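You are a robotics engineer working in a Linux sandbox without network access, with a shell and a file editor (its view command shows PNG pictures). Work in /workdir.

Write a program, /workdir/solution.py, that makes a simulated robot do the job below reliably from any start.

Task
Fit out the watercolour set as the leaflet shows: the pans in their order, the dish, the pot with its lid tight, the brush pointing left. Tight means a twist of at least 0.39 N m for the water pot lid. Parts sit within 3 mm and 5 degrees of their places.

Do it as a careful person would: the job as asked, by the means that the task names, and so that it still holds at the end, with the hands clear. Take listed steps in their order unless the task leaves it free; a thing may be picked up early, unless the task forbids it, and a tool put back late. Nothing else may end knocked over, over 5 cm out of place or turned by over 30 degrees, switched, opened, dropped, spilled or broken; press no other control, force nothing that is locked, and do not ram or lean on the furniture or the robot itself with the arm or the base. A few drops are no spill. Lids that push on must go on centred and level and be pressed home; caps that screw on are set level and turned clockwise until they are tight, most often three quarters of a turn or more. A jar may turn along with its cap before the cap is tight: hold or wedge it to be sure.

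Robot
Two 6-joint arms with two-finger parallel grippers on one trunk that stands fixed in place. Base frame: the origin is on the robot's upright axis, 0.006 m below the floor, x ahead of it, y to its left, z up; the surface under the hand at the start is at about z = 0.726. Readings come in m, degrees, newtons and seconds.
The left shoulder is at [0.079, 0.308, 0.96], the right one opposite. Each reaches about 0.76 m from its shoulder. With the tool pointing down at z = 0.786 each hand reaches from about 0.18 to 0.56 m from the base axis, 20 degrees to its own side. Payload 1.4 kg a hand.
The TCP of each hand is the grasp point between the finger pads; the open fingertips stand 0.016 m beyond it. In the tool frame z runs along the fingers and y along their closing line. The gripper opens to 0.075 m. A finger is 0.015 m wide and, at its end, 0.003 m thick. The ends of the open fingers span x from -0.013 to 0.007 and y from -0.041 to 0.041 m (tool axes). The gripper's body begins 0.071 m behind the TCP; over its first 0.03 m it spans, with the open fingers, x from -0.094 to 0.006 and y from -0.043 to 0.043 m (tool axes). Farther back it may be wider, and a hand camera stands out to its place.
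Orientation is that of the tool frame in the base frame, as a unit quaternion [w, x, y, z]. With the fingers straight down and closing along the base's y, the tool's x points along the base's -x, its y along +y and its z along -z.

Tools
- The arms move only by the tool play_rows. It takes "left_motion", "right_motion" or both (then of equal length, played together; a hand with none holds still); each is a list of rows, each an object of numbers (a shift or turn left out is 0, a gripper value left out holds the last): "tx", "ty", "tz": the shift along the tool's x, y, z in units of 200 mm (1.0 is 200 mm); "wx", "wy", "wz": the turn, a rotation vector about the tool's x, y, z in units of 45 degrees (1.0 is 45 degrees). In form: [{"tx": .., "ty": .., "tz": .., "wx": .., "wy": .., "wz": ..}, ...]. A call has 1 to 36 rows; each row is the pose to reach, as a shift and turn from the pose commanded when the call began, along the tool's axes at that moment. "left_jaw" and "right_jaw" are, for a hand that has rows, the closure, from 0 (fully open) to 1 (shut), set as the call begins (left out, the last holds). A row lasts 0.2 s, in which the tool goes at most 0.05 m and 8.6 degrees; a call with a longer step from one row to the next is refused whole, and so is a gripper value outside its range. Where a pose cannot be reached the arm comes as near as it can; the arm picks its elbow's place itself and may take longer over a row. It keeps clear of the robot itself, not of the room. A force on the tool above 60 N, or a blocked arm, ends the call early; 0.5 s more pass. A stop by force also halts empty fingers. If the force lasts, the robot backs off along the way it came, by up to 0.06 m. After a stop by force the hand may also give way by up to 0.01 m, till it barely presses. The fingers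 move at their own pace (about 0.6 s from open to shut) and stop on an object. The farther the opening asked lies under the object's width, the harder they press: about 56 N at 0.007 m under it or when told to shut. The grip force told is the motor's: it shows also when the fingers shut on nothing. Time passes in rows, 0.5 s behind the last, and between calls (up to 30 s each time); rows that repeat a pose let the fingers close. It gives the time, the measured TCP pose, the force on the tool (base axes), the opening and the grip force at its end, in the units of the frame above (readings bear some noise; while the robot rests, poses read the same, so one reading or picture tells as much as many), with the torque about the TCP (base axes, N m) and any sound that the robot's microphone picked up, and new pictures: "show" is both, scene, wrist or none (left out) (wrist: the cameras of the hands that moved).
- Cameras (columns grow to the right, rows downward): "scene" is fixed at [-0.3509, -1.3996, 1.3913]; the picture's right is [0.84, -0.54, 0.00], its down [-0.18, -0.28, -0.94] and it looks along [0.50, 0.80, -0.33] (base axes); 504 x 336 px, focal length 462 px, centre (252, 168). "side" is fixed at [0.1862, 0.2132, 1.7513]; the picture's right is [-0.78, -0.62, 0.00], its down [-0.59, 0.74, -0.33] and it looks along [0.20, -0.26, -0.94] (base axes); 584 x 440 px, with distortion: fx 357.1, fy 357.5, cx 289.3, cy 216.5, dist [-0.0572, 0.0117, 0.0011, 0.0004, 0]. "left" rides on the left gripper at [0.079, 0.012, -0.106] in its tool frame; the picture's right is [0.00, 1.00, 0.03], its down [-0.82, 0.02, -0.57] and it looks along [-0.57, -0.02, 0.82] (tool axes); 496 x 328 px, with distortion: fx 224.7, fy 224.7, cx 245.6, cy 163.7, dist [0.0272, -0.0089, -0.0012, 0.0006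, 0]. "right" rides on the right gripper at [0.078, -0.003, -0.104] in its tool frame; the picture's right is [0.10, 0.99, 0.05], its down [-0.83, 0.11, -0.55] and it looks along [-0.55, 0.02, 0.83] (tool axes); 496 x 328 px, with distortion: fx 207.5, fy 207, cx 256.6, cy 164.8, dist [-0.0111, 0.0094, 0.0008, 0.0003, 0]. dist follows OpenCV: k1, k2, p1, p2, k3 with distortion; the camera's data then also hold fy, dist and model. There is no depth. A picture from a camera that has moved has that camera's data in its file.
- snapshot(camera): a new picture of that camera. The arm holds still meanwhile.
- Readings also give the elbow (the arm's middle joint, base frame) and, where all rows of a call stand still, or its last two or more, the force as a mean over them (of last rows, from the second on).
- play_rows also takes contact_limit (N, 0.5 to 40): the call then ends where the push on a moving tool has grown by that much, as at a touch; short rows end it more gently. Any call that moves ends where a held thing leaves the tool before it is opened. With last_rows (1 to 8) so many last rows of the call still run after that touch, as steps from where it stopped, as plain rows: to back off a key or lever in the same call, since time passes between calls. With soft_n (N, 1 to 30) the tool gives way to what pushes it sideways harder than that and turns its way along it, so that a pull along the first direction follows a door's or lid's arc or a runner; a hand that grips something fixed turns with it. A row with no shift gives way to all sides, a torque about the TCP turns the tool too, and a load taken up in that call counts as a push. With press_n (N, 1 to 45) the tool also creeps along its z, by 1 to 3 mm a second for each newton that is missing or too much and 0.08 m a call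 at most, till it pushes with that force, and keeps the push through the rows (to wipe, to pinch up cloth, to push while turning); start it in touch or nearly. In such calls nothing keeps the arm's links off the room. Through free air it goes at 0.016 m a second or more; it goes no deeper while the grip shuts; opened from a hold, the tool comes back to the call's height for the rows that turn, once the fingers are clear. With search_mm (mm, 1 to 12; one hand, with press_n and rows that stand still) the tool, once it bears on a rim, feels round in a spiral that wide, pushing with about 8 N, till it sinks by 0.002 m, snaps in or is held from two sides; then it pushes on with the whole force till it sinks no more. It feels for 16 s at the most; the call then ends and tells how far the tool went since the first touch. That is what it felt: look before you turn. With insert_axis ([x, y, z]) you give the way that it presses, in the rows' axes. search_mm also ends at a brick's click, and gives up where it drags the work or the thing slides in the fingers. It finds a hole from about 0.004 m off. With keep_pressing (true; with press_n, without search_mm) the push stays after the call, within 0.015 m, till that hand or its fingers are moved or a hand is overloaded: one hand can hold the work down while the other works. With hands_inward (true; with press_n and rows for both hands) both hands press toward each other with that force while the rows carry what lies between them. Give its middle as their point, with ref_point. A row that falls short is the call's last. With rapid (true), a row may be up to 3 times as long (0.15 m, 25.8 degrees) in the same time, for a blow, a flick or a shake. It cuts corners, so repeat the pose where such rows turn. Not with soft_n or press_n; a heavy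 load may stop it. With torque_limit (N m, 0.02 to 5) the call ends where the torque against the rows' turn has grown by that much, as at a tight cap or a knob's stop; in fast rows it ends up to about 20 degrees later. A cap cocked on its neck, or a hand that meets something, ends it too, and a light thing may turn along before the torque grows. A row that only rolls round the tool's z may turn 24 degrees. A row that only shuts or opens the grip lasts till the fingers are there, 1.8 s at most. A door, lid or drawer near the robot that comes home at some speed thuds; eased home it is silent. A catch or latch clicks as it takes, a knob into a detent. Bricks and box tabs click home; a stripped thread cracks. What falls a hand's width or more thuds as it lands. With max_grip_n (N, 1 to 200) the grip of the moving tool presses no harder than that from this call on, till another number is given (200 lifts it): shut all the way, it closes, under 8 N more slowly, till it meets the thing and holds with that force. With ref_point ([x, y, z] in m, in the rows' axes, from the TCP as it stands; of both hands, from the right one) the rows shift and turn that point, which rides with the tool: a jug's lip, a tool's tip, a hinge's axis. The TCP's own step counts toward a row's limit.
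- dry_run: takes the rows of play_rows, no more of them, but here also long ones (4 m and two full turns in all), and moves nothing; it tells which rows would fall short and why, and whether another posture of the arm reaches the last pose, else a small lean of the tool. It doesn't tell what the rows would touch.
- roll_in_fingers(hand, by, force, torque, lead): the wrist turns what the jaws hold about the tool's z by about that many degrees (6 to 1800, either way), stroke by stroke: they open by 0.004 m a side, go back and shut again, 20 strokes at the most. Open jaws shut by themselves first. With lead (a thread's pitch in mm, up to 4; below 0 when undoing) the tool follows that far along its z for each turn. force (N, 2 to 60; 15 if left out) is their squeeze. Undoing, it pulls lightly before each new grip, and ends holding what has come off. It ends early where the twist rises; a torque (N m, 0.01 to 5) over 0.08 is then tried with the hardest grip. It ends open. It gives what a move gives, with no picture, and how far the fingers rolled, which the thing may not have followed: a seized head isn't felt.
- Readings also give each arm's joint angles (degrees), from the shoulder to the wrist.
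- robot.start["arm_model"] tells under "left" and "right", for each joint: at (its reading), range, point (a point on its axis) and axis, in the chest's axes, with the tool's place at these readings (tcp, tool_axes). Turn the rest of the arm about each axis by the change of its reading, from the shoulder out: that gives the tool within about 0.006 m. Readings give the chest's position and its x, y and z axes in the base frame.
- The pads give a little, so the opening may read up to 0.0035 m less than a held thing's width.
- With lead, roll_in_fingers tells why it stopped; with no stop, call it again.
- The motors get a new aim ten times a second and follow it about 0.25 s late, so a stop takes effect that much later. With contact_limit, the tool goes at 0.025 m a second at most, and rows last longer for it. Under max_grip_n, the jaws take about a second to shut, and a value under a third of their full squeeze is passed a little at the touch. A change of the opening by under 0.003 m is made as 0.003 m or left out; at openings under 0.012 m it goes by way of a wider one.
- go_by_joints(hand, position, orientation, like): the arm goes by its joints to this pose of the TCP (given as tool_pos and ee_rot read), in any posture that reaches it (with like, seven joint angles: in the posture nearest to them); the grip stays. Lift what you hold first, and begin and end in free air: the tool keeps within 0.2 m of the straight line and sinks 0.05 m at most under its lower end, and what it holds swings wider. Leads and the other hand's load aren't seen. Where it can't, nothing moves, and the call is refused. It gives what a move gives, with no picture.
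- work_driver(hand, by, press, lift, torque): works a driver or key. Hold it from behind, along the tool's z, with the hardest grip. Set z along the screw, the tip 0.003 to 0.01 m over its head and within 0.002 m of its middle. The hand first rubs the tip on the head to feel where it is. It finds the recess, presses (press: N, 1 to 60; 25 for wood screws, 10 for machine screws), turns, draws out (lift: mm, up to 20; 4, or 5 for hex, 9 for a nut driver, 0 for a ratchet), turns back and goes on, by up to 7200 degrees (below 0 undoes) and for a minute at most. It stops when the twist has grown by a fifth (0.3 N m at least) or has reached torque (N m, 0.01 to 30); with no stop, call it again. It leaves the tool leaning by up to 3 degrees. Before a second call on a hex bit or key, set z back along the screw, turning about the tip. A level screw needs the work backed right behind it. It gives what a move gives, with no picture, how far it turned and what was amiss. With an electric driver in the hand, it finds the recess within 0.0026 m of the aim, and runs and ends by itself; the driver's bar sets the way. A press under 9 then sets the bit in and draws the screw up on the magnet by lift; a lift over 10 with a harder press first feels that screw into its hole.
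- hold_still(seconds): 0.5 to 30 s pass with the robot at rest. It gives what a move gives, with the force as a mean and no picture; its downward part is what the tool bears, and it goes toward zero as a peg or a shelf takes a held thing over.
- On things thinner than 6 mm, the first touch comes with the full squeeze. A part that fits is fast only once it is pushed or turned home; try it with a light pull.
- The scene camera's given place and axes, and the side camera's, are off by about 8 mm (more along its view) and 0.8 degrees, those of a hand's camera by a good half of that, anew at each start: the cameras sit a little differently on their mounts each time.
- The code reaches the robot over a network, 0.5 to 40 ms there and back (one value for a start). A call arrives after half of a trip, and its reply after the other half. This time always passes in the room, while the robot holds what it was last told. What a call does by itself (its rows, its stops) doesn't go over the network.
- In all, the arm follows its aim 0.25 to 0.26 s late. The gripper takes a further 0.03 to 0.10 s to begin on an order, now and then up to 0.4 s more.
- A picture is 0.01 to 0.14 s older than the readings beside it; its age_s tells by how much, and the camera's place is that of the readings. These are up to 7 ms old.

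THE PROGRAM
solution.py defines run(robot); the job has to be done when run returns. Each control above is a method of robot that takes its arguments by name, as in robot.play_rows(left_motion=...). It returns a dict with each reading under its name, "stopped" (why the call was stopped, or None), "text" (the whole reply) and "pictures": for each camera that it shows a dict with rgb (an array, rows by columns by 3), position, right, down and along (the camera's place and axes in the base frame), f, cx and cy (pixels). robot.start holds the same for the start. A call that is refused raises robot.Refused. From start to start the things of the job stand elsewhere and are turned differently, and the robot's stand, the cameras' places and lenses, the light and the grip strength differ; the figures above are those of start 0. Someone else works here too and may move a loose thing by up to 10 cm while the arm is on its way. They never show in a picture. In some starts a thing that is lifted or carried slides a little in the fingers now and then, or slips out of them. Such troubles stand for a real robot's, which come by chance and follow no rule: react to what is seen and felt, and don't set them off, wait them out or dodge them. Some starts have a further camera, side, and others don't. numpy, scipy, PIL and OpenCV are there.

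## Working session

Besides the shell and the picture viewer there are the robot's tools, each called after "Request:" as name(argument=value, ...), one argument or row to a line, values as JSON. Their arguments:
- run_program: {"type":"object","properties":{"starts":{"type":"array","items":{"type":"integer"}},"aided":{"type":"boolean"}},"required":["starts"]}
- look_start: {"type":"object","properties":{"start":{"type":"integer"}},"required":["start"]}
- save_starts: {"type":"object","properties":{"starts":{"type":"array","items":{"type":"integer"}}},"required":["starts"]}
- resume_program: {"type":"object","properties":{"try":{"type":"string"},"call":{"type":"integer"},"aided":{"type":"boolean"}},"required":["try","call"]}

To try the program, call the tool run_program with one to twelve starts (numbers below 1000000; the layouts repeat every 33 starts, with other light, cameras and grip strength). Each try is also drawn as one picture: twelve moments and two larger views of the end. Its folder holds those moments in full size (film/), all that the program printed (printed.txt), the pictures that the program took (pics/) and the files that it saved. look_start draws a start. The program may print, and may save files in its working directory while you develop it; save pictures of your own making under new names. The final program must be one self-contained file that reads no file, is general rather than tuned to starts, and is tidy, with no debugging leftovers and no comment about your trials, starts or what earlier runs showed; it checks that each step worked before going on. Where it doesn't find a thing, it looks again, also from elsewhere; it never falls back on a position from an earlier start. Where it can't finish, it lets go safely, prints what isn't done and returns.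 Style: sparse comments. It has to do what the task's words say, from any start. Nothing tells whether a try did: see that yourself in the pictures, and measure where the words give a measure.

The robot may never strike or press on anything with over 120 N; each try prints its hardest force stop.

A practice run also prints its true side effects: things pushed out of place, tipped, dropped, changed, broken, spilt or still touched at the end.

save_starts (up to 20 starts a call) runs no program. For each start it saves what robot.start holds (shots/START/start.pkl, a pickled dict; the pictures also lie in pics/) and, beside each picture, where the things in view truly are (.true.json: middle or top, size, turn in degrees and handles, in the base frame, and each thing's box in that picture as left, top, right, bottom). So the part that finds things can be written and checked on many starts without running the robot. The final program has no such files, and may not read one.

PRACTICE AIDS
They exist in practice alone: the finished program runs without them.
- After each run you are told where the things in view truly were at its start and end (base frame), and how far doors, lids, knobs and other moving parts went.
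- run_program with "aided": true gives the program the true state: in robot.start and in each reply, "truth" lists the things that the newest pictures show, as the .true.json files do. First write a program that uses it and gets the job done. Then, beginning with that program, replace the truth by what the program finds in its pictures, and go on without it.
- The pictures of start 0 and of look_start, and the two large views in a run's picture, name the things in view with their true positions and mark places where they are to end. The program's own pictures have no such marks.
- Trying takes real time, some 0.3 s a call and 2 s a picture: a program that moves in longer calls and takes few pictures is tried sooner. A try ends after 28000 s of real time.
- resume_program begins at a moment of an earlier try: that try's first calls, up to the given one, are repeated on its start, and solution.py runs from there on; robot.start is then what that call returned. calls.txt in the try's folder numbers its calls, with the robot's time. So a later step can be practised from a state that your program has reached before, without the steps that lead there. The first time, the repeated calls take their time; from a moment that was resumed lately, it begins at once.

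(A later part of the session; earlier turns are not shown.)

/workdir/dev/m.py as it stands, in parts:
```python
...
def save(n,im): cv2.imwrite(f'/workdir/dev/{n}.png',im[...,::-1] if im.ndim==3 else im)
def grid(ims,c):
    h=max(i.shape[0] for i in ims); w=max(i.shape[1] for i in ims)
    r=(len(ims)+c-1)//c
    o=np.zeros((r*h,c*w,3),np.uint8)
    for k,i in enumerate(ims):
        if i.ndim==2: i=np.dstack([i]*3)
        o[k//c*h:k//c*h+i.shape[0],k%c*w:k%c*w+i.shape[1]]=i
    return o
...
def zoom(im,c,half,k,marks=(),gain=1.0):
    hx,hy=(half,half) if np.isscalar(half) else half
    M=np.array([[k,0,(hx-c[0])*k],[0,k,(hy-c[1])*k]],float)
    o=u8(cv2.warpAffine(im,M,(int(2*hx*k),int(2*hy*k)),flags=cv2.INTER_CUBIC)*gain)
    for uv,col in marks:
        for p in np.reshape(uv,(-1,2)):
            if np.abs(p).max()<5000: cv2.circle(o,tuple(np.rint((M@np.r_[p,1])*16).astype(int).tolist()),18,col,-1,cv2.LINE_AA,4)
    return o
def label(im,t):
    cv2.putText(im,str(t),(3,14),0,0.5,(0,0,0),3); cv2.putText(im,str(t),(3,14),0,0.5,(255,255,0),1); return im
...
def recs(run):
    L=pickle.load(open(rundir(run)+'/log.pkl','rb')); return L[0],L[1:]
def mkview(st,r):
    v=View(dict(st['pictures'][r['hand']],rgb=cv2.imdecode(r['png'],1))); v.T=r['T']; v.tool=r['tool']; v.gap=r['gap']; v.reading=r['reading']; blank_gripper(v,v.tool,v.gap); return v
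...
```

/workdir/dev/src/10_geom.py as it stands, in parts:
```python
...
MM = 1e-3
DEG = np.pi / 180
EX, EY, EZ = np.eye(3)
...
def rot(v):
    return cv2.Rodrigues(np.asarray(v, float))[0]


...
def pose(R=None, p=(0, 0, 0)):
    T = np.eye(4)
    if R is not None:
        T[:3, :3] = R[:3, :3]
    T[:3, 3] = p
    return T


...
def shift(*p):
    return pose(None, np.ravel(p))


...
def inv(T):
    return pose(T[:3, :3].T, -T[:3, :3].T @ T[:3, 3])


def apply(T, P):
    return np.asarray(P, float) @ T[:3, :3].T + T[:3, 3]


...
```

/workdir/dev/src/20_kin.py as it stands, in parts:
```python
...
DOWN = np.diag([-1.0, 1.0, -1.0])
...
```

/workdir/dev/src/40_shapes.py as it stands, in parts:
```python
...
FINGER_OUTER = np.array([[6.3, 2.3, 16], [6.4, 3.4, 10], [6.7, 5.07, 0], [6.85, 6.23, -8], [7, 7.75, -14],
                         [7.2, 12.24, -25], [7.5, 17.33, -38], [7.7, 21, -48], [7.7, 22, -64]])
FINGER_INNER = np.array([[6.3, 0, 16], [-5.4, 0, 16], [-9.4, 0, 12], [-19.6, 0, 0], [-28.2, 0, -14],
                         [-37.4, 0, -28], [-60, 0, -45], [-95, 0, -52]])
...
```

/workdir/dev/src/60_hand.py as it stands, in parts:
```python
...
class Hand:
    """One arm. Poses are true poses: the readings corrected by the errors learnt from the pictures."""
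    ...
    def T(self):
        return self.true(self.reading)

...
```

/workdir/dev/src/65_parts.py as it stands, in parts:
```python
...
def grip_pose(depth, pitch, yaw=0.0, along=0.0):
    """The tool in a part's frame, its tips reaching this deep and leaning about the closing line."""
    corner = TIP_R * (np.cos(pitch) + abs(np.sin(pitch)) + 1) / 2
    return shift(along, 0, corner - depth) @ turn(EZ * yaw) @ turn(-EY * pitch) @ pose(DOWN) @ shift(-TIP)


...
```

Request:
run_program(
  starts=[0,1,3,6,10],
  aided=true,
)

```text
start 0: the program ran to its end; ended at 448 s after 386 calls; force stops 0; side effects: paints lid is still touched; picture: runs/018_start0/film.png
truly, at the start (base frame, m): walnut paint holder middle [0.452, -0.096, 0.752], turned -30.0 degrees; yellow paint pan middle [0.483, 0.063, 0.742], turned -14.0 degrees; orange paint pan middle [0.331, 0.147, 0.733], turned -95.0 degrees; red paint pan middle [0.659, 0.109, 0.742], turned 133.0 degrees; purple paint pan middle [0.641, 0.049, 0.742], turned 85.0 degrees; blue paint pan middle [0.552, 0.119, 0.742], turned 126.0 degrees; green paint pan middle [0.567, 0.055, 0.742], turned 85.0 degrees; brown paint pan middle [0.344, 0.085, 0.733], turned 156.0 degrees; black paint pan middle [0.559, 0.182, 0.742], turned 38.0 degrees; mixing dish middle [0.415, -0.289, 0.741], turned -68.0 degrees; water pot middle [0.386, -0.424, 0.75], turned -176.0 degrees; red paint brush middle [0.638, -0.337, 0.749], turned 85.0 degrees; water pot lid middle [0.546, -0.369, 0.741], turned 166.0 degrees; watercolour work board middle [0.561, -0.112, 0.738], turned -95.0 degrees; small blue t-shirt middle [0.596, -0.587, 0.761], its own corners (two of the hem, then the upper outer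 ends) [[0.528, -0.58, 0.728], [0.584, -0.584, 0.728], [0.617, -0.682, 0.728], [0.545, -0.5, 0.732]], the middle of its top edge [0.687, -0.599, 0.728], 21% lying open
truly, at the end (base frame, m): walnut paint holder middle [0.451, -0.095, 0.752], turned -30.0 degrees; yellow paint pan middle [0.483, 0.063, 0.742], turned -14.0 degrees; orange paint pan middle [0.331, 0.147, 0.733], turned -95.0 degrees; red paint pan middle [0.659, 0.109, 0.742], turned 133.0 degrees; purple paint pan middle [0.641, 0.049, 0.742], turned 85.0 degrees; blue paint pan middle [0.552, 0.119, 0.742], turned 126.0 degrees; green paint pan middle [0.567, 0.055, 0.742], turned 85.0 degrees; brown paint pan middle [0.344, 0.085, 0.733], turned 156.0 degrees; black paint pan middle [0.559, 0.182, 0.742], turned 38.0 degrees; mixing dish middle [0.415, -0.289, 0.741], turned -68.0 degrees; water pot middle [0.429, -0.277, 0.873], turned -16.0 degrees; red paint brush middle [0.638, -0.337, 0.749], turned 85.0 degrees; water pot lid middle [0.426, -0.274, 0.894], turned -22.0 degrees; watercolour work board middle [0.561, -0.111, 0.738], turned -95.0 degrees; watercolour leaflet middle [0.783, -0.265, 0.857], turned -96.0 degrees; small blue t-shirt middle [0.596, -0.587, 0.761], its own corners (two of the hem, then the upper outer ends) [[0.528, -0.58, 0.728], [0.584, -0.584, 0.728], [0.617, -0.682, 0.728], [0.545, -0.5, 0.732]], the middle of its top edge [0.687, -0.599, 0.728], 21% lying open
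                                                 ~~~~~~~~~^^^^^^
  File "solution.py", line 1731, in tighten
    self.clasp_pot(hand, helper)
    ~~~~~~~~~~~~~~^^^^^^^^^^^^^^
  File "solution.py", line 1722, in clasp_pot
    helper.step(d, 4 * MM)
    ~~~~~~~~~~~^^^^^^^^^^^
  File "solution.py", line 842, in step
    self.play(self.between(self.command, goal, pace) + [goal], **options)
    ~~~~~~~~~^^^^^^^^^^^^^^^^^^^^^^^^^^^^^^^^^^^^^^^^^^^^^^^^^^^^^^^^^^^^
  File "solution.py", line 804, in play
    raise Trouble("%s hand: %s" % (self.name, why))
<run_path>.Trouble: left hand: it fell short

start 1: the program ran to its end; ended at 576 s after 563 calls; force stops 0; side effects: none; picture: runs/018_start1/film.png
truly, at the start (base frame, m): walnut paint holder middle [0.335, -0.125, 0.747], turned -88.0 degrees; yellow paint pan middle [0.56, 0.079, 0.738], turned -107.0 degrees; orange paint pan middle [0.295, 0.146, 0.729], turned 162.0 degrees; red paint pan middle [0.495, 0.015, 0.738], turned 90.0 degrees; purple paint pan middle [0.325, 0.073, 0.729], turned 17.0 degrees; blue paint pan middle [0.576, 0.018, 0.738], turned -125.0 degrees; green paint pan middle [0.478, 0.18, 0.738], turned -145.0 degrees; brown paint pan middle [0.405, 0.125, 0.738], turned -73.0 degrees; black paint pan middle [0.499, 0.1, 0.738], turned -50.0 degrees; mixing dish middle [0.344, -0.347, 0.74], turned -123.0 degrees; water pot middle [0.289, -0.421, 0.751], turned 34.0 degrees; red paint brush middle [0.551, -0.398, 0.746], turned -100.0 degrees; water pot lid middle [0.45, -0.408, 0.737], turned 64.0 degrees; watercolour work board middle [0.487, -0.149, 0.734], turned -100.0 degrees; watercolour leaflet middle [0.721, -0.25, 0.854], turned -100.0 degrees
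truly, at the end (base frame, m): walnut paint holder middle [0.332, -0.121, 0.747], turned -88.0 degrees; yellow paint pan middle [0.56, 0.079, 0.738], turned -107.0 degrees; orange paint pan middle [0.295, 0.146, 0.729], turned 162.0 degrees; red paint pan middle [0.495, 0.015, 0.738], turned 90.0 degrees; purple paint pan middle [0.325, 0.073, 0.729], turned 17.0 degrees; blue paint pan middle [0.576, 0.018, 0.738], turned -125.0 degrees; green paint pan middle [0.478, 0.18, 0.738], turned -145.0 degrees; brown paint pan middle [0.406, 0.125, 0.738], turned -73.0 degrees; black paint pan middle [0.499, 0.1, 0.738], turned -50.0 degrees; mixing dish middle [0.344, -0.347, 0.74], turned -123.0 degrees; water pot middle [0.438, -0.334, 0.756], turned 45.0 degrees; red paint brush middle [0.551, -0.398, 0.746], turned -100.0 degrees; water pot lid middle [0.438, -0.334, 0.781], turned 108.0 degrees; watercolour work board middle [0.487, -0.149, 0.734], turned -100.0 degrees; watercolour leaflet middle [0.721, -0.25, 0.854], turned -100.0 degrees; small blue t-shirt middle [0.483, -0.626, 0.756], its own corners (two of the hem, then the upper outer ends) [[0.416, -0.613, 0.723], [0.472, -0.622, 0.723], [0.496, -0.723, 0.723], [0.44, -0.535, 0.727]], the middle of its top edge [0.573, -0.646, 0.723], 21% lying open
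(robot))
         ~~~~^^^^^^^^^^^^^
  File "solution.py", line 1819, in run
    b.screw_down(); hand = b.nearest_hand(b.jar.T[:3, 3]); b.tighten(hand); b.put(hand, b.jar); b.park(hand)
    ~~~~~~~~~~~~^^
  File "solution.py", line 1658, in screw_down
    self.watch(hand, lid, 18 * MM)
    ~~~~~~~~~~^^^^^^^^^^^^^^^^^^^^
  File "solution.py", line 1484, in watch
    self.follow(view, part, search, steady)
    ~~~~~~~~~~~^^^^^^^^^^^^^^^^^^^^^^^^^^^^
  File "solution.py", line 1473, in follow
    raise Trouble("the %s isn't where it was" % part.name)
<run_path>.Trouble: the lid isn't where it was

start 3: the program ran to its end; ended at 421 s after 343 calls; force stops 0; side effects: paints lid is still touched; picture: runs/018_start3/film.png
truly, at the start (base frame, m): walnut paint holder middle [0.447, -0.086, 0.745], turned -180.0 degrees; yellow paint pan middle [0.632, 0.231, 0.735], turned 78.0 degrees; orange paint pan middle [0.502, 0.294, 0.726], turned 90.0 degrees; red paint pan middle [0.716, 0.198, 0.735], turned 64.0 degrees; purple paint pan middle [0.672, 0.065, 0.735], turned -131.0 degrees; blue paint pan middle [0.579, 0.158, 0.735], turned 107.0 degrees; green paint pan middle [0.514, 0.097, 0.735], turned 118.0 degrees; brown paint pan middle [0.508, 0.166, 0.735], turned -122.0 degrees; black paint pan middle [0.589, 0.106, 0.735], turned -137.0 degrees; mixing dish middle [0.404, -0.247, 0.736], turned 113.0 degrees; water pot middle [0.398, -0.365, 0.751], turned -120.0 degrees; red paint brush middle [0.594, -0.312, 0.743], turned -104.0 degrees; water pot lid middle [0.511, -0.32, 0.734], turned 129.0 degrees; watercolour work board middle [0.551, -0.075, 0.731], turned -104.0 degrees; watercolour leaflet middle [0.775, -0.177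, 0.851], turned -105.0 degrees; small blue t-shirt middle [0.513, -0.55, 0.754], its own corners (two of the hem, then the upper outer ends) [[0.447, -0.533, 0.721], [0.502, -0.546, 0.721], [0.519, -0.648, 0.721], [0.476, -0.456, 0.725]], the middle of its top edge [0.601, -0.577, 0.721], 21% lying open
truly, at the end (base frame, m): walnut paint holder middle [0.447, -0.085, 0.745], turned 180.0 degrees; yellow paint pan middle [0.632, 0.231, 0.735], turned 78.0 degrees; orange paint pan middle [0.502, 0.294, 0.726], turned 90.0 degrees; red paint pan middle [0.716, 0.198, 0.735], turned 64.0 degrees; purple paint pan middle [0.672, 0.065, 0.735], turned -131.0 degrees; blue paint pan middle [0.579, 0.158, 0.735], turned 107.0 degrees; green paint pan middle [0.514, 0.097, 0.735], turned 118.0 degrees; brown paint pan middle [0.509, 0.166, 0.735], turned -122.0 degrees; black paint pan middle [0.589, 0.106, 0.735], turned -137.0 degrees; mixing dish middle [0.404, -0.247, 0.736], turned 113.0 degrees; water pot middle [0.453, -0.273, 0.876], turned -6.0 degrees; red paint brush middle [0.594, -0.312, 0.743], turned -104.0 degrees; water pot lid middle [0.451, -0.271, 0.896], turned 82.0 degrees; watercolour work board middle [0.551, -0.075, 0.731], turned -104.0 degrees; small blue t-shirt middle [0.513, -0.55, 0.754], its own corners (two of the hem, then the upper outer ends) [[0.447, -0.533, 0.721], [0.502, -0.546, 0.721], [0.519, -0.648, 0.721], [0.476, -0.456, 0.725]], the middle of its top edge [0.601, -0.577, 0.721], 21% lying open; watercolour leaflet middle [0.775, -0.177, 0.851], turned -105.0 degrees
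all last):
  File "solution.py", line 1859, in run
    try: _run(_Spy(robot))
         ~~~~^^^^^^^^^^^^^
  File "solution.py", line 1819, in run
    b.screw_down(); hand = b.nearest_hand(b.jar.T[:3, 3]); b.tighten(hand); b.put(hand, b.jar); b.park(hand)
                                                           ~~~~~~~~~^^^^^^
  File "solution.py", line 1731, in tighten
    self.clasp_pot(hand, helper)
    ~~~~~~~~~~~~~~^^^^^^^^^^^^^^
  File "solution.py", line 1716, in clasp_pot
    raise Trouble("the helping hand doesn't see the pot")
<run_path>.Trouble: the helping hand doesn't see the pot

start 6: the program ran to its end; ended at 433 s after 362 calls; force stops 0; side effects: paints lid is still touched; picture: runs/018_start6/film.png
truly, at the start (base frame, m): walnut paint holder middle [0.497, -0.059, 0.756], turned -168.0 degrees; yellow paint pan middle [0.425, 0.139, 0.745], turned 144.0 degrees; orange paint pan middle [0.398, 0.232, 0.745], turned -43.0 degrees; red paint pan middle [0.612, 0.104, 0.745], turned -28.0 degrees; purple paint pan middle [0.519, 0.11, 0.745], turned -90.0 degrees; blue paint pan middle [0.57, 0.159, 0.745], turned -43.0 degrees; green paint pan middle [0.531, 0.253, 0.745], turned -34.0 degrees; brown paint pan middle [0.561, 0.209, 0.745], turned -67.0 degrees; black paint pan middle [0.466, 0.067, 0.745], turned 154.0 degrees; mixing dish middle [0.467, -0.313, 0.744], turned -101.0 degrees; water pot middle [0.567, -0.408, 0.763], turned -12.0 degrees; red paint brush middle [0.714, -0.291, 0.754], turned 101.0 degrees; water pot lid middle [0.649, -0.318, 0.744], turned -94.0 degrees; watercolour work board middle [0.567, -0.081, 0.741], turned -79.0 degrees
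truly, at the end (base frame, m): walnut paint holder middle [0.494, -0.058, 0.756], turned -168.0 degrees; yellow paint pan middle [0.425, 0.139, 0.745], turned 144.0 degrees; orange paint pan middle [0.398, 0.232, 0.745], turned -43.0 degrees; red paint pan middle [0.612, 0.104, 0.745], turned -28.0 degrees; purple paint pan middle [0.519, 0.11, 0.745], turned -90.0 degrees; blue paint pan middle [0.57, 0.159, 0.745], turned -43.0 degrees; green paint pan middle [0.531, 0.253, 0.745], turned -34.0 degrees; brown paint pan middle [0.561, 0.209, 0.745], turned -67.0 degrees; black paint pan middle [0.466, 0.067, 0.745], turned 154.0 degrees; mixing dish middle [0.467, -0.313, 0.744], turned -101.0 degrees; water pot middle [0.381, -0.262, 0.857], turned 30.0 degrees; red paint brush middle [0.714, -0.291, 0.754], turned 101.0 degrees; water pot lid middle [0.379, -0.261, 0.879], turned 91.0 degrees; watercolour work board middle [0.567, -0.081, 0.741], turned -79.0 degrees
all last):
  File "solution.py", line 1859, in run
    try: _run(_Spy(robot))
         ~~~~^^^^^^^^^^^^^
  File "solution.py", line 1819, in run
    b.screw_down(); hand = b.nearest_hand(b.jar.T[:3, 3]); b.tighten(hand); b.put(hand, b.jar); b.park(hand)
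                                                           ~~~~~~~~~^^^^^^
  File "solution.py", line 1731, in tighten
    self.clasp_pot(hand, helper)
    ~~~~~~~~~~~~~~^^^^^^^^^^^^^^
  File "solution.py", line 1716, in clasp_pot
    raise Trouble("the helping hand doesn't see the pot")
<run_path>.Trouble: the helping hand doesn't see the pot

start 10: the program ran to its end; ended at 820 s after 788 calls; force stops 0; side effects: the hand isn't clear of paints lid; picture: runs/018_start10/film.png
truly, at the start (base frame, m): walnut paint holder middle [0.541, 0.049, 0.742], turned 16.0 degrees; yellow paint pan middle [0.522, 0.272, 0.731], turned -102.0 degrees; orange paint pan middle [0.379, 0.393, 0.722], turned 139.0 degrees; red paint pan middle [0.577, 0.301, 0.731], turned -115.0 degrees; purple paint pan middle [0.37, 0.158, 0.722], turned -18.0 degrees; blue paint pan middle [0.61, 0.201, 0.731], turned -17.0 degrees; green paint pan middle [0.443, 0.275, 0.731], turned -5.0 degrees; brown paint pan middle [0.63, 0.273, 0.731], turned 128.0 degrees; black paint pan middle [0.54, 0.179, 0.731], turned -29.0 degrees; mixing dish middle [0.53, -0.233, 0.733], turned -30.0 degrees; water pot middle [0.533, -0.307, 0.749], turned 172.0 degrees; red paint brush middle [0.713, -0.201, 0.74], turned -81.0 degrees; water pot lid middle [0.622, -0.266, 0.731], turned -5.0 degrees; watercolour work board middle [0.576, 0.014, 0.727], turned -81.0 degrees
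truly, at the end (base frame, m): walnut paint holder middle [0.534, 0.05, 0.742], turned 17.0 degrees; yellow paint pan middle [0.521, 0.272, 0.731], turned -102.0 degrees; orange paint pan middle [0.379, 0.393, 0.722], turned 139.0 degrees; red paint pan middle [0.577, 0.301, 0.731], turned -115.0 degrees; purple paint pan middle [0.37, 0.158, 0.722], turned -18.0 degrees; blue paint pan middle [0.609, 0.201, 0.731], turned -17.0 degrees; green paint pan middle [0.443, 0.275, 0.731], turned -5.0 degrees; brown paint pan middle [0.63, 0.273, 0.731], turned 128.0 degrees; black paint pan middle [0.54, 0.179, 0.731], turned -29.0 degrees; mixing dish middle [0.53, -0.233, 0.733], turned -30.0 degrees; water pot middle [0.591, 0.048, 0.757], turned 151.0 degrees; red paint brush middle [0.713, -0.201, 0.74], turned -81.0 degrees; water pot lid middle [0.591, 0.048, 0.781], turned -15.0 degrees; watercolour work board middle [0.576, 0.014, 0.727], turned -81.0 degrees; watercolour leaflet middle [0.826, -0.005, 0.842], turned -82.0 degrees; gift crate middle [0.48, 0.283, 0.581], turned -81.0 degrees
Traceback (most recent call last):
  File "solution.py", line 1859, in run
    try: _run(_Spy(robot))
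         ~~~~^^^^^^^^^^^^^
  File "solution.py", line 1819, in run
    b.screw_down(); hand = b.nearest_hand(b.jar.T[:3, 3]); b.tighten(hand); b.put(hand, b.jar); b.park(hand)
    ~~~~~~~~~~~~^^
  File "solution.py", line 1666, in screw_down
    self.close_on(hand, lid, hold, grip, not i)
    ~~~~~~~~~~~~~^^^^^^^^^^^^^^^^^^^^^^^^^^^^^^
  File "solution.py", line 1514, in close_on
    raise Trouble("the %s is out of reach" % part.name)
<run_path>.Trouble: the lid is out of reach
```

```bash
cd /workdir && for s in 0 3 6; do echo == $s; grep -E "TROUBLE|HOME|plan|stroke|left behind|meeting|foot|clasp|CALL|closed pot" runs/018_start$s/notes.txt | cut -c1-190 | tail -22; done
```

```text
== 0
#39 plan pot 0.00444 0.00222 0.00222 0.00222 right pitch 10 width 40.9 False
#50 HOME pot 0.0602 -0.958 0.0472 [-0.54 -0.04 0.79]
#50 plan lid 0.00444 0.00222 0.00222 0.00222 right pitch 10 width 41.6 False
#67 HOME lid 0.496 1.54 0.204 [ 0.66 0.39 -1.42]
#67 stroke 1.02 right 0 150
#79 ST stroke Mz 0.024 F [6.0, 0.4, 7.5] [0.8, 0.3, -3.1] -0.01 lag 0.879 pot (96.0, 0) rel 252 call 303
#84 ST stroke Mz 0.0534 F [7.3, 0.6, 7.6] [0.2, 0.3, -2.4] -0.05 lag 1.43 pot (27.0, 1) rel 173 call 317
#87 ST stroke Mz 0.0948 F [6.4, 0.0, 9.0] [0.5, 0.1, -2.4] 0 lag 1.46 pot (-73.0, 1) rel 124 call 332
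#91 ST stroke Mz 0.0518 F [6.7, 0.8, 9.2] [-0.1, 0.1, -2.1] -0.04 lag 1.11 pot (-92.0, 1) rel 354 call 346
#92 left behind 0.143
#92 meeting 2.55 [ 400. -240. 898.37]
#93 closed pot 0.947 71 [ 0.02 -0.08 0.06 0. 0. -0. ] loose -0.0091 0.947
#94 foot 0.985 64 [ 1.17 -5.89 -2.45 -0.18 0.15 0. ]
#94 clasp [ 18.91 -35.84 -6.91 -0.45 -0.09 -0.45]
#95 foot 0.894 59 [-1.31 2.29 -0.12 0.59 0.27 -0.01]
#95 clasp [-2.14 1.92 -1.05 1.1 0.83 -0.12]
#96 foot 0.879 58 [ 0.14 -0.4 0.13 0.03 0.06 -0. ]
#96 clasp [ 16.37 -28.09 -4.36 1.14 0.89 -0.13]
#97 foot 0.508 33 [ 13.56 -14.4 0.68 0.46 -0.33 -0.01]
#97 clasp [ 8.89 -17.68 -4.7 1.67 0.1 -1.61]
#97 Traceback (most recent call last): File "solution.py", line 1859, in run try: _run(_Spy(robot)) ~~~~^^^^^^^^^^^^^ File "solution.py", line 1819, in run b.screw_down(); hand = b.nearest_h
== 3
#39 plan pot 0.00444 0.00222 0.00222 0.00222 right pitch 10 width 41.5 False
#56 HOME pot 0.484 -2.62 0.375 [ 0.76 -1.69 1.91]
#56 plan lid 0.00444 0.00222 0.00222 0.00222 right pitch 10 width 42.3 False
#72 HOME lid 0.197 0.639 0.109 [ 0.41 -0.28 -0.45]
#72 stroke 1 right 0 150
#77 ST stroke Mz 0.105 F [5.2, 3.4, 7.2] [-0.5, -0.9, -1.9] -0.04 lag 1.14 pot (155.0, 0) rel 309 call 285
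#80 ST stroke Mz 0.0506 F [4.3, 2.3, 6.2] [-0.2, -0.3, -2.2] -0.06 lag 1.24 pot (83.0, 1) rel 233 call 297
#84 ST stroke Mz 0.0941 F [4.5, 2.1, 6.8] [-0.4, -0.7, -2.6] -0.04 lag 1.14 pot (23.0, 0) rel 144 call 309
#87 ST stroke Mz 0.113 F [4.5, 2.0, 5.8] [0.1, 0.5, -1.8] -0.05 lag 1.32 pot (-69.0, 1) rel 88 call 319
#88 left behind 0.224
#88 meeting 2.78 [ 440. -240. 904.43]
#89 closed pot 0.917 66 [-0.17 0.01 0.26 0. 0. -0. ] loose 0.00699 1.85
#90 foot 0.692 45 [ 1.27 -13.26 12.2 -0.13 -1.08 0.01]
#90 clasp [ 21.24 -42.12 9.19 -0.64 -1.02 -0.93]
#91 foot 0.569 37 [-1.11 -0.55 2.38 -0.26 -0.64 0. ]
#91 clasp [-2.66 -0.57 -3.49 0.92 -0.32 -0.27]
#92 foot 0.569 37 [ 0.65 -1.17 1.34 -0.67 -0.17 -0.02]
#92 clasp [ 0.9 -0.23 1.46 -0.4 -0.52 0.03]
#93 foot 0.569 37 [ 0.02 0.35 -0.08 -0.34 -0.36 -0. ]
#93 clasp [ 20.42 -28.76 -0.43 -0.78 -0.78 0.09]
#94 foot 0.288 19 [ 3.71 -0.47 -8.27 0.26 -0.01 0.01]
#94 Traceback (most recent call last): File "solution.py", line 1859, in run try: _run(_Spy(robot)) ~~~~^^^^^^^^^^^^^ File "solution.py", line 1819, in run b.screw_down(); hand = b.nearest_h
== 6
#64 plan lid 1.27 0.392 0.88 0.00222 right pitch 28 width 44.6 False
#79 HOME lid 0.757 -0.66 0.16 [ 0.97 0.08 -0.24]
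#79 stroke 1 right 0 150
#83 ST stroke Mz 0.109 F [6.9, 2.3, 9.7] [0.7, 0.1, -2.8] 0.11 lag 1.19 pot (169.0, 1) rel 307 call 305
#89 ST stroke Mz 0.0734 F [5.7, 0.3, 6.5] [0.1, -1.2, -1.2] 0.07 lag 1.1 pot (164.0, 0) rel 163 call 323
#93 ST stroke Mz 0.129 F [6.5, 2.5, 7.4] [1.1, 0.2, -2.3] 0.02 lag 1.43 pot (115.0, 1) rel 63 call 335
#96 ST stroke Mz 0.173 F [6.0, 1.9, 10.4] [0.6, -0.2, -3.6] 0.02 lag 1.59 pot (-32.0, 1) rel 61 call 345
#97 left behind 0.2
#97 meeting 2.37 [ 360. -240. 884.19]
#98 closed pot 0.908 69 [-0.19 0.16 -0.04 0. -0. 0. ] loose 0.0398 2.36
#99 foot 0.894 59 [ 1.29 -12.94 3.79 -0.54 0.42 -0. ]
#99 clasp [ 16.32 -44.71 0.46 -0.87 0.39 -0.95]
#100 foot 0.954 62 [-2.57 6.49 -2.17 0.52 -0.22 -0. ]
#100 clasp [-3.56 7.36 -6.39 1.44 0.79 -0.2 ]
#101 foot 0.985 64 [ 2.86 0.46 1.97 0.1 0.44 -0. ]
#101 clasp [ 3.18 -0.08 6.94 -0.39 -0.04 0.58]
#102 foot 0.879 58 [ 0.84 0.23 -0.24 -0.03 0.08 0. ]
#102 clasp [ 2.9 0.5 0.96 -0.24 0.2 0.55]
#103 foot 0.894 59 [-0.22 0.53 -0.17 -0.06 -0.27 0. ]
#103 clasp [ 19.38 -29.54 -2.37 -0.3 -0.07 0.55]
#104 foot 0.385 25 [ 4.06 4.63 -1.87 -0.17 0.24 0. ]
#104 Traceback (most recent call last): File "solution.py", line 1859, in run try: _run(_Spy(robot)) ~~~~^^^^^^^^^^^^^ File "solution.py", line 1819, in run b.screw_down(); hand = b.nearest_
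```

View /workdir/runs/018_start0/film.png

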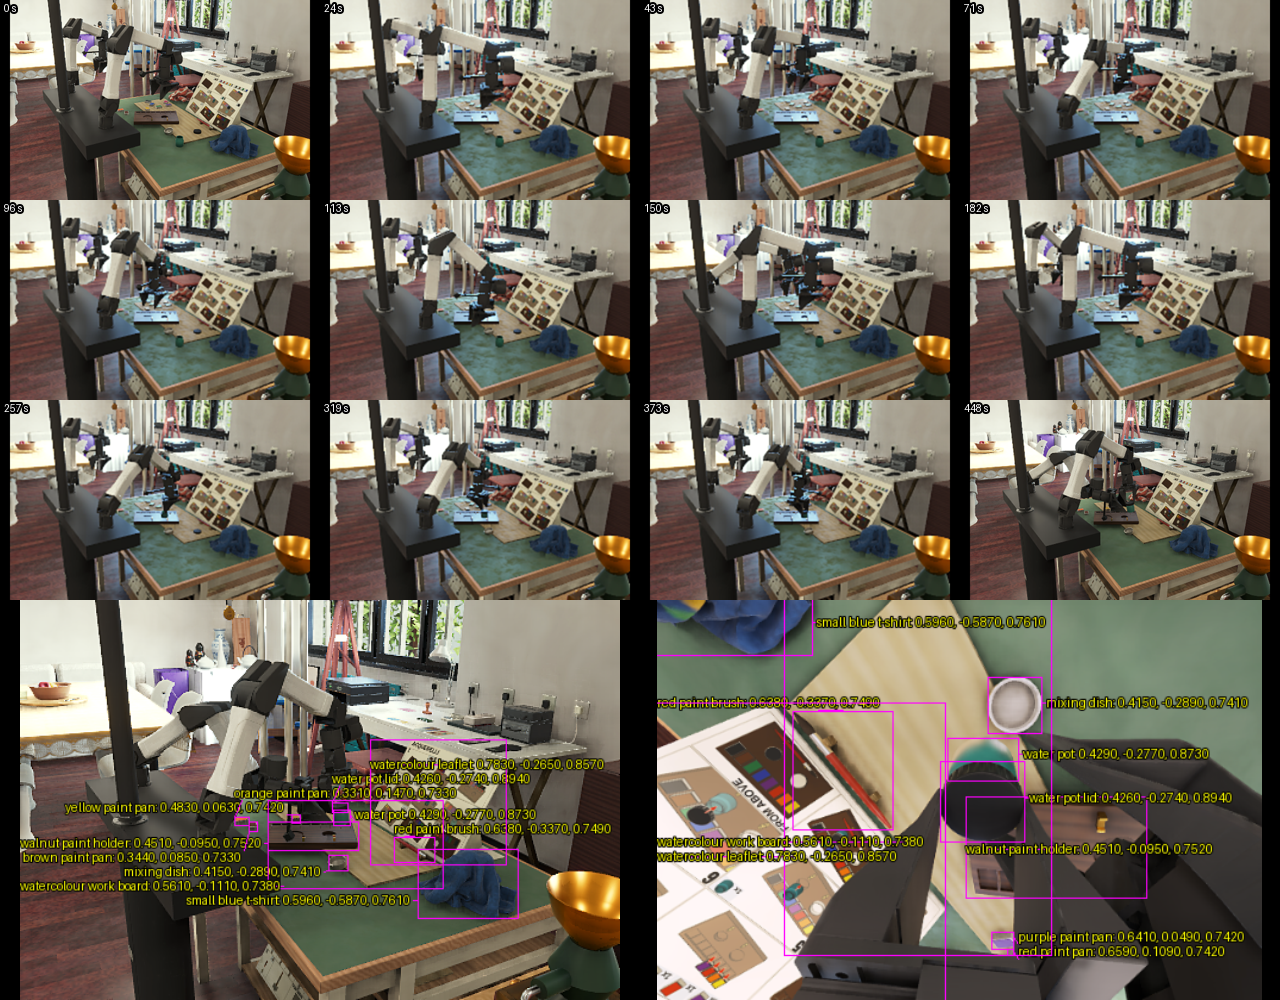

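```bash
cd /workdir/dev && cat > t.py <<'E'
from m import *
o=[]
for run,idx in (('018_start0',(94,96,97)),('018_start3',(90,93,94)),('018_start6',(99,103,104))):
    st,L=recs(run)
    for i in idx:
        r=L[i]; v=mkview(st,r); o.append(label(zoom(v.rgb,(248,164),(165,164),1.3,[(f[0],(255,255,0)) for f in r['fits'][-1:]],1.3),run[4:]+' %d'%i))
        R=r['reply']; T={t['name']:t for t in R['truth']}
        print(run,i,R['left_contact_force'],R['right_contact_force'],R['left_tool_pos'],R['right_tool_pos'],T['water pot']['centre'],T['water pot']['tilt'])
save('a',grid(o,3))
E
python t.py
```

```text
018_start0 94 [0.2, 0.4, 3.4] [-0.4, 0.3, -2.2] [0.3551, -0.1808, 0.8734] [0.3959, -0.2461, 0.9023] [0.393, -0.246, 0.869] 0
018_start0 96 [-2.1, 4.1, 3.3] [0.1, 1.1, -2.6] [0.3745, -0.2167, 0.8689] [0.3959, -0.2461, 0.9023] [0.393, -0.246, 0.869] 0
018_start0 97 [-8.8, 13.7, 3.0] [3.9, -7.8, -2.6] [0.3953, -0.242, 0.8708] [0.4095, -0.2573, 0.9035] [0.411, -0.263, 0.87] 5
018_start3 90 [-0.6, 1.7, 2.9] [0.1, -0.7, -2.8] [0.3763, -0.1931, 0.9015] [0.4337, -0.2551, 0.9056] [0.433, -0.254, 0.874] 0
018_start3 93 [-1.1, 1.8, 3.0] [-0.3, 0.0, -2.4] [0.3944, -0.2362, 0.9139] [0.4338, -0.2551, 0.9056] [0.433, -0.254, 0.874] 0
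018_start3 94 [-10.2, 15.6, 1.9] [9.9, -8.0, -0.6] [0.4183, -0.2606, 0.9146] [0.4494, -0.2685, 0.9072] [0.453, -0.273, 0.876] 6
018_start6 99 [0.4, 0.0, 3.2] [5.1, 2.4, -1.0] [0.3216, -0.1761, 0.8519] [0.3588, -0.242, 0.8892] [0.358, -0.242, 0.856] 0
018_start6 103 [0.9, -2.6, -3.1] [4.6, 1.7, -1.6] [0.3363, -0.2148, 0.8535] [0.3588, -0.242, 0.8892] [0.358, -0.242, 0.856] 0
018_start6 104 [-11.3, 16.3, 2.2] [6.6, -9.6, -0.1] [0.3631, -0.2397, 0.8579] [0.3767, -0.2557, 0.8897] [0.381, -0.262, 0.857] 7
```

View /workdir/dev/a.png

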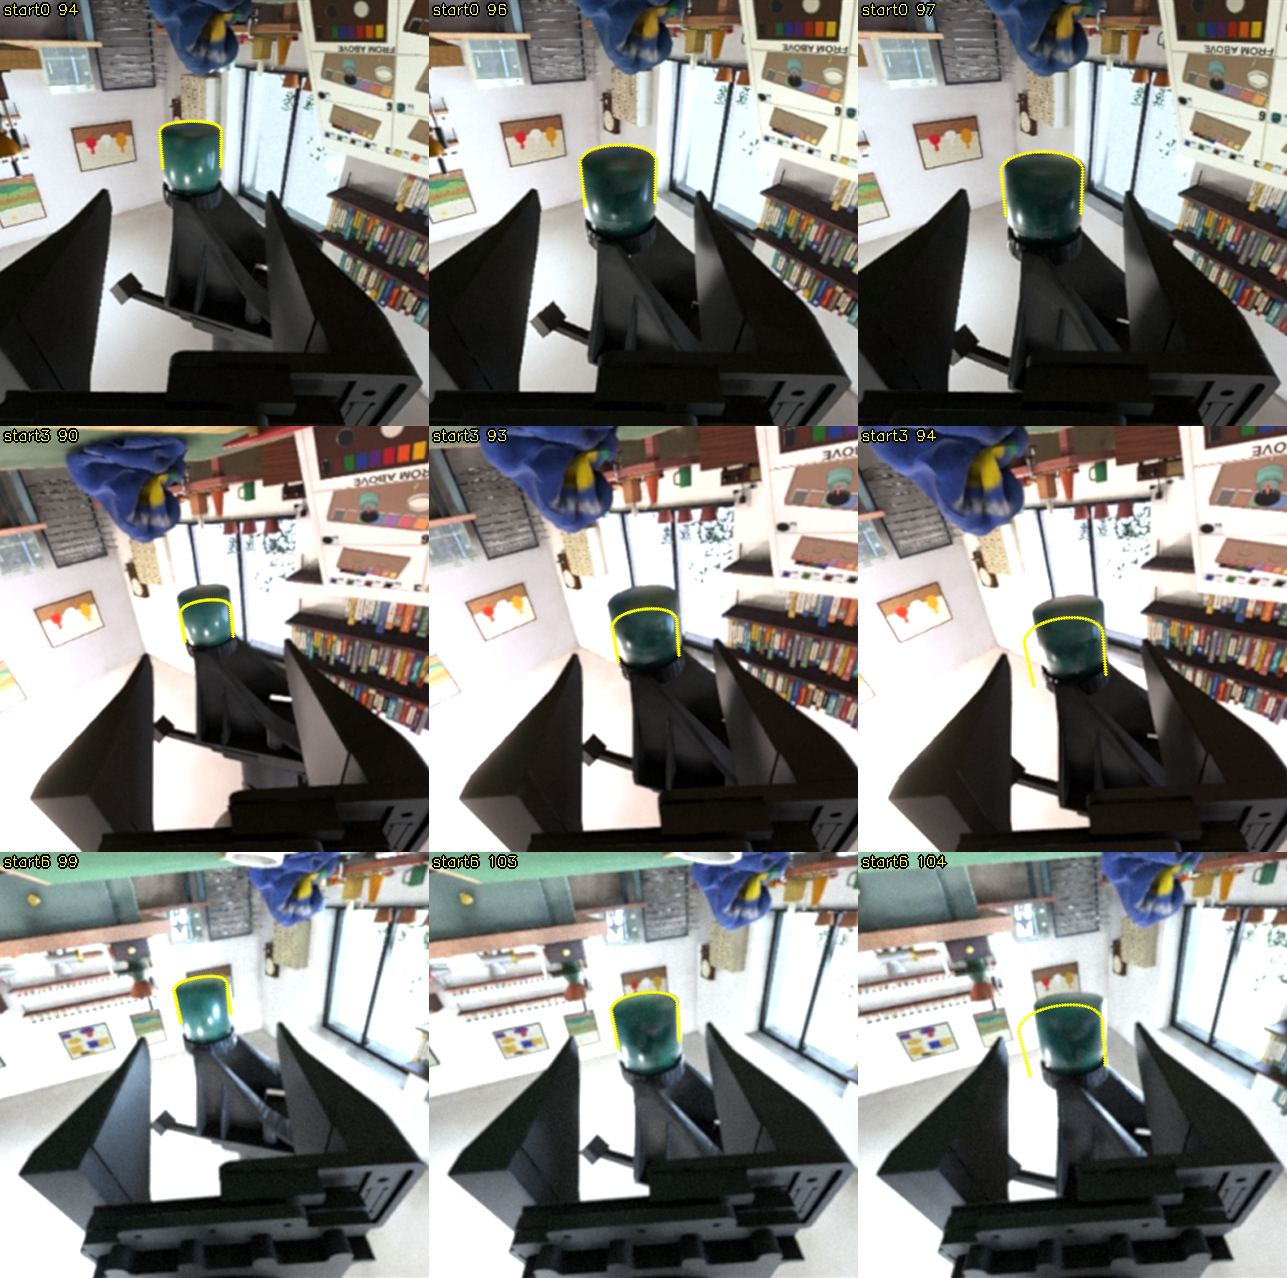

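```bash
cd /workdir/dev && ls ../runs/018_start0 ../runs/018_start0/film | head -40; cat > t.py <<'E'
from m import *
st,L=recs('018_start0')
class R: start=st
h=Hand(R,'left'); c=h.chain
print(apply(inv(c.tool),c.points)*1000); print(c.axes@c.tool[:3,:3]); print(c.limits/DEG)
fs=sorted(glob.glob('../runs/018_start0/film/*.png')); print([(f[-14:],cv2.imread(f).shape) for f in fs[-4:]])
E
python t.py
```

```text
../runs/018_start0:
calls.txt
film
film.png
log.pkl
notes.txt
pics
printed.txt
solution.py

../runs/018_start0/film:
00_0s.png
01_24s.png
02_43s.png
03_71s.png
04_96s.png
05_113s.png
06_150s.png
07_182s.png
08_257s.png
09_319s.png
10_373s.png
11_448s.png
[[ 230.872 -110.271   37.175]
 [ 212.578 -102.939   -3.867]
 [ 188.831  -93.457 -266.656]
 [ -43.964   -0.089 -240.347]
 [ -80.682   14.696 -166.327]
 [ -44.003   -0.078 -131.043]]
[[-0.007  0.003  1.   ]
 [ 0.372  0.928  0.   ]
 [ 0.372  0.928  0.   ]
 [ 0.372  0.928  0.   ]
 [-0.928  0.372  0.   ]
 [ 0.    -0.    -1.   ]]
[[-148.  173.]
 [ -88.  118.]
 [   2.  175.]
 [ -88.   88.]
 [   2.  178.]
 [-118.  118.]]
[('lm/08_257s.png', (400, 640, 3)), ('lm/09_319s.png', (400, 640, 3)), ('lm/10_373s.png', (400, 640, 3)), ('lm/11_448s.png', (400, 640, 3))]
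```

```bash
cd /workdir/dev && cat > t.py <<'E'
from m import *
o=[]
for s in (0,3,6):
    im=cv2.imread('../runs/018_start%d/film.png'%s)[...,::-1]
    o.append(zoom(np.ascontiguousarray(im),(310,770),(80,90),3.3,gain=1.8))
for s in (0,3,6):
    im=cv2.imread('../runs/018_start%d/film.png'%s)[...,::-1]
    o.append(zoom(np.ascontiguousarray(im),(1040,850),(176,150),1.5,gain=1.8))
save('a',grid(o,3))
E
python t.py
```

```text
(no output)
```

View /workdir/dev/a.png

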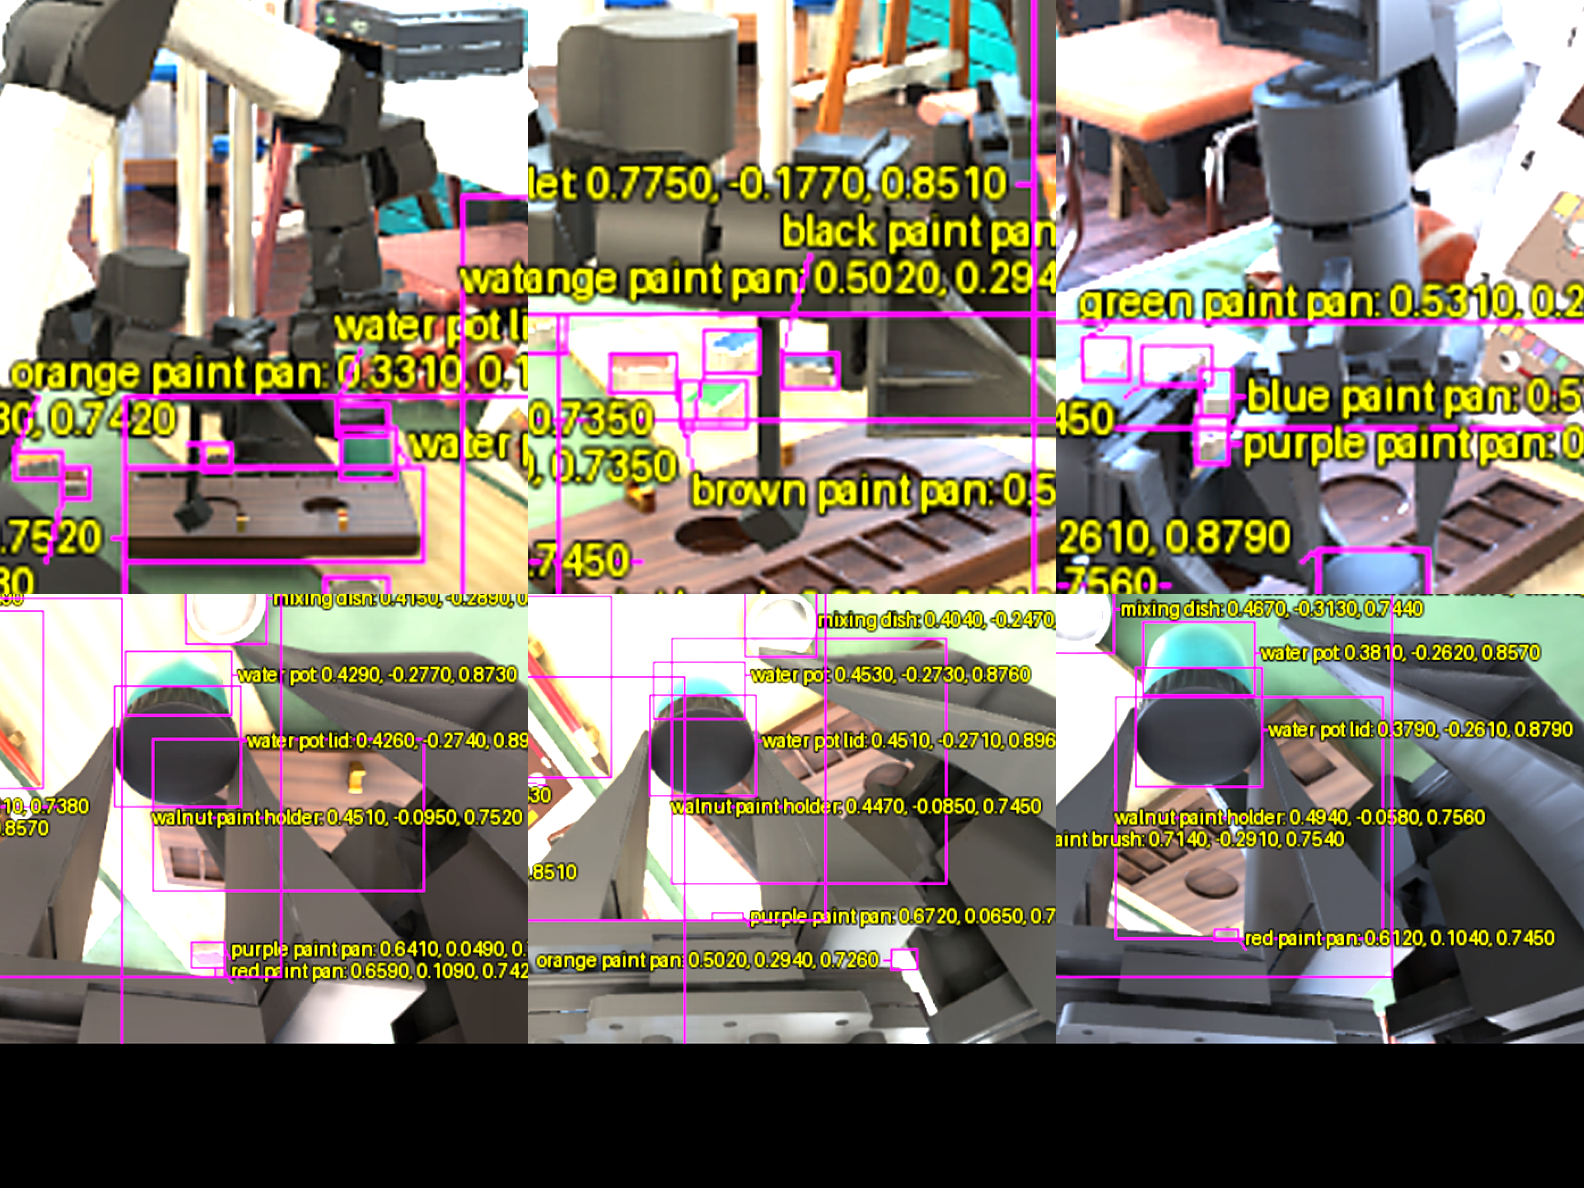

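```bash
cd /workdir/dev && cat > t2.py <<'E'
from m import *
from scipy.spatial import ConvexHull
def hulls(gap):
    H=[]
    for side in(-1,1):
        P=np.vstack([FINGER_OUTER,FINGER_INNER,[[-95,22,-52],[-95,22,-66],[-95,0,-66],[8,0,-66],[-5.4,2.3,16]]]); H.append((P+[0,gap/2,0])*[1,side,1])
    box=lambda *a: np.array(list(itertools.product(*a)),float)
    H+=[box((-94,8),(-48,48),(-64,-101)),box((-76,-12),(-32,32),(-101,-200)),box((-150,-76),(-32,32),(-134,-198)),box((0,92),(-14,14),(-92,-120))]
    out=[]
    for P in H:
        c=ConvexHull(P); S=np.vstack([np.linspace(P[a],P[b],25) for s in c.simplices for a,b in itertools.combinations(s,2)]); out.append((c.equations,S))
    return out
def clear(A,B,ha,hb):
    best=(1e9,)
    for X,h1,h2 in((inv(A)@B,ha,hb),(inv(B)@A,hb,ha)):
        for j,(_,S) in enumerate(h2):
            P=apply(X,S*MM)/MM
            for i,(E,_) in enumerate(h1): best=min(best,((P@E[:,:3].T+E[:,3]).max(1).min(),i,j))
    return best[0]
ha=hulls(42)
def poseB(lean,depth,z,back=0): return shift(0,0,-depth*MM)@pose(rot(-EY*lean*DEG)@DOWN)@shift(0,0,-(z+back)*MM)
print('yaw   ',np.arange(0,181,10))
for gap in(75,58,42):
  hb=hulls(gap)
  for lean,depth,z,pitch in((85,43,9,0),(90,43,9,0),(80,43,9,0),(75,43,9,0),(85,38,9,0),(85,43,4,0),(85,43,9,10),(85,43,9,20),(85,43,9,-10)):
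    print(gap,lean,depth,z,pitch,np.array([clear(grip_pose(9*MM,pitch*DEG,y*DEG),poseB(lean,depth,z),ha,hb) for y in range(0,181,10)]).round().astype(int))
hb=hulls(75)
for y in(70,110): print(y,[round(clear(grip_pose(9*MM,0,y*DEG),poseB(85,42,9,b),ha,hb)) for b in range(0,45,5)])
E
python t2.py
```

```text
yaw    [  0  10  20  30  40  50  60  70  80  90 100 110 120 130 140 150 160 170 180]
75 85 43 9 0 [ 11  10  10  11  10   8   6   4   1  -2  -7 -10 -10 -13 -15 -16 -16 -14 -11]
75 90 43 9 0 [ 12  12  12  12  11  10   9   6   5   2  -1  -6 -10  -8  -9  -9  -9 -10  -7]
75 80 43 9 0 [ 10   8   8   8   8   6   3   0  -3  -7 -10 -11 -11 -16 -17 -18 -18 -18 -18]
75 75 43 9 0 [  7   6   5   5   4   4   0  -4  -7 -10 -10 -10 -14 -18 -18 -18 -18 -18 -18]
75 85 38 9 0 [ 10  10   9   9   8   7   4   1  -1  -5  -8 -11 -11 -13 -18 -17 -18 -16 -15]
75 85 43 4 0 [ 10   9   9   9   7   5   3   1  -2  -6  -9 -10 -11 -15 -16 -18 -17 -16 -13]
75 85 43 9 10 [10  9  9 11 10  8  7  6  4  1 -1 -6 -6 -5 -7 -7 -6 -6 -2]
75 85 43 9 20 [2 1 4 4 9 7 6 7 7 5 4 4 7 4 3 3 5 8 4]
75 85 43 9 -10 [ 11  11  11  10  10   8   5   2  -1  -6  -9 -10 -10 -13 -18 -17 -18 -18 -17]
58 85 43 9 0 [  5   5   5   5   4   3   2   0  -1  -4  -8 -10 -10 -13 -15 -16 -16 -14 -11]
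58 90 43 9 0 [  7   6   6   6   7   6   5   4   2   1  -2  -6 -10 -10  -9  -9  -9 -10 -10]
58 80 43 9 0 [  4   3   3   3   4   2   0  -3  -5  -7 -10 -11 -11 -16 -17 -18 -18 -18 -18]
58 75 43 9 0 [  3   2   1   0   0  -1  -4  -6  -8 -10  -9 -10 -14 -18 -18 -18 -18 -18 -18]
58 85 38 9 0 [  4   4   4   4   4   3   1  -1  -4  -7  -8 -11 -11 -13 -18 -17 -18 -16 -15]
58 85 43 4 0 [  4   3   3   4   3   1   0  -2  -4  -7  -8 -11 -10 -15 -16 -18 -17 -16 -13]
58 85 43 9 10 [ 6  5  5  5  5  5  4  2  1 -1 -4 -7 -9 -5 -7 -7 -6 -6 -9]
58 85 43 9 20 [2 1 3 4 6 6 5 3 3 2 2 0 3 4 3 3 5 1 4]
58 85 43 9 -10 [  5   6   6   5   5   3   1  -1  -4  -5  -8 -10 -10 -13 -18 -17 -18 -18 -17]
42 85 43 9 0 [  4   1   0   0   0  -1  -2  -3  -4  -6  -7  -9 -11 -13 -15 -16 -16 -14 -11]
42 90 43 9 0 [  6   3   1   2   2   1   1   0   0  -2  -4  -7  -9 -10 -10  -9  -9 -10 -10]
42 80 43 9 0 [  1  -1  -2  -2  -2  -3  -3  -4  -5  -7  -9 -11 -11 -16 -17 -18 -18 -18 -18]
42 75 43 9 0 [ -1  -3  -3  -4  -5  -6  -6  -7  -9 -10 -10 -11 -14 -18 -18 -18 -18 -18 -18]
42 85 38 9 0 [  2  -1  -1  -1  -2  -2  -3  -4  -4  -6  -7 -10 -11 -13 -18 -17 -18 -16 -15]
42 85 43 4 0 [  0  -2  -2  -2  -2  -2  -3  -4  -5  -7  -8 -10 -11 -15 -16 -18 -17 -16 -13]
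42 85 43 9 10 [ 4  1  0  0  0  0  0 -1 -2 -3 -5 -7 -9 -9 -7 -7 -6 -9 -9]
42 85 43 9 20 [ 2  1  0  0  0  0  0  0  0 -1 -1 -2 -2  0  0  0  0 -1  4]
42 85 43 9 -10 [  4   1   0   0   0  -1  -2  -3  -5  -5  -7 -10 -10 -13 -18 -17 -18 -18 -17]
70 [4, 6, 9, 12, 14, 16, 20, 22, 24]
110 [-11, -9, -7, -3, 0, 4, 7, 10, 14]
```

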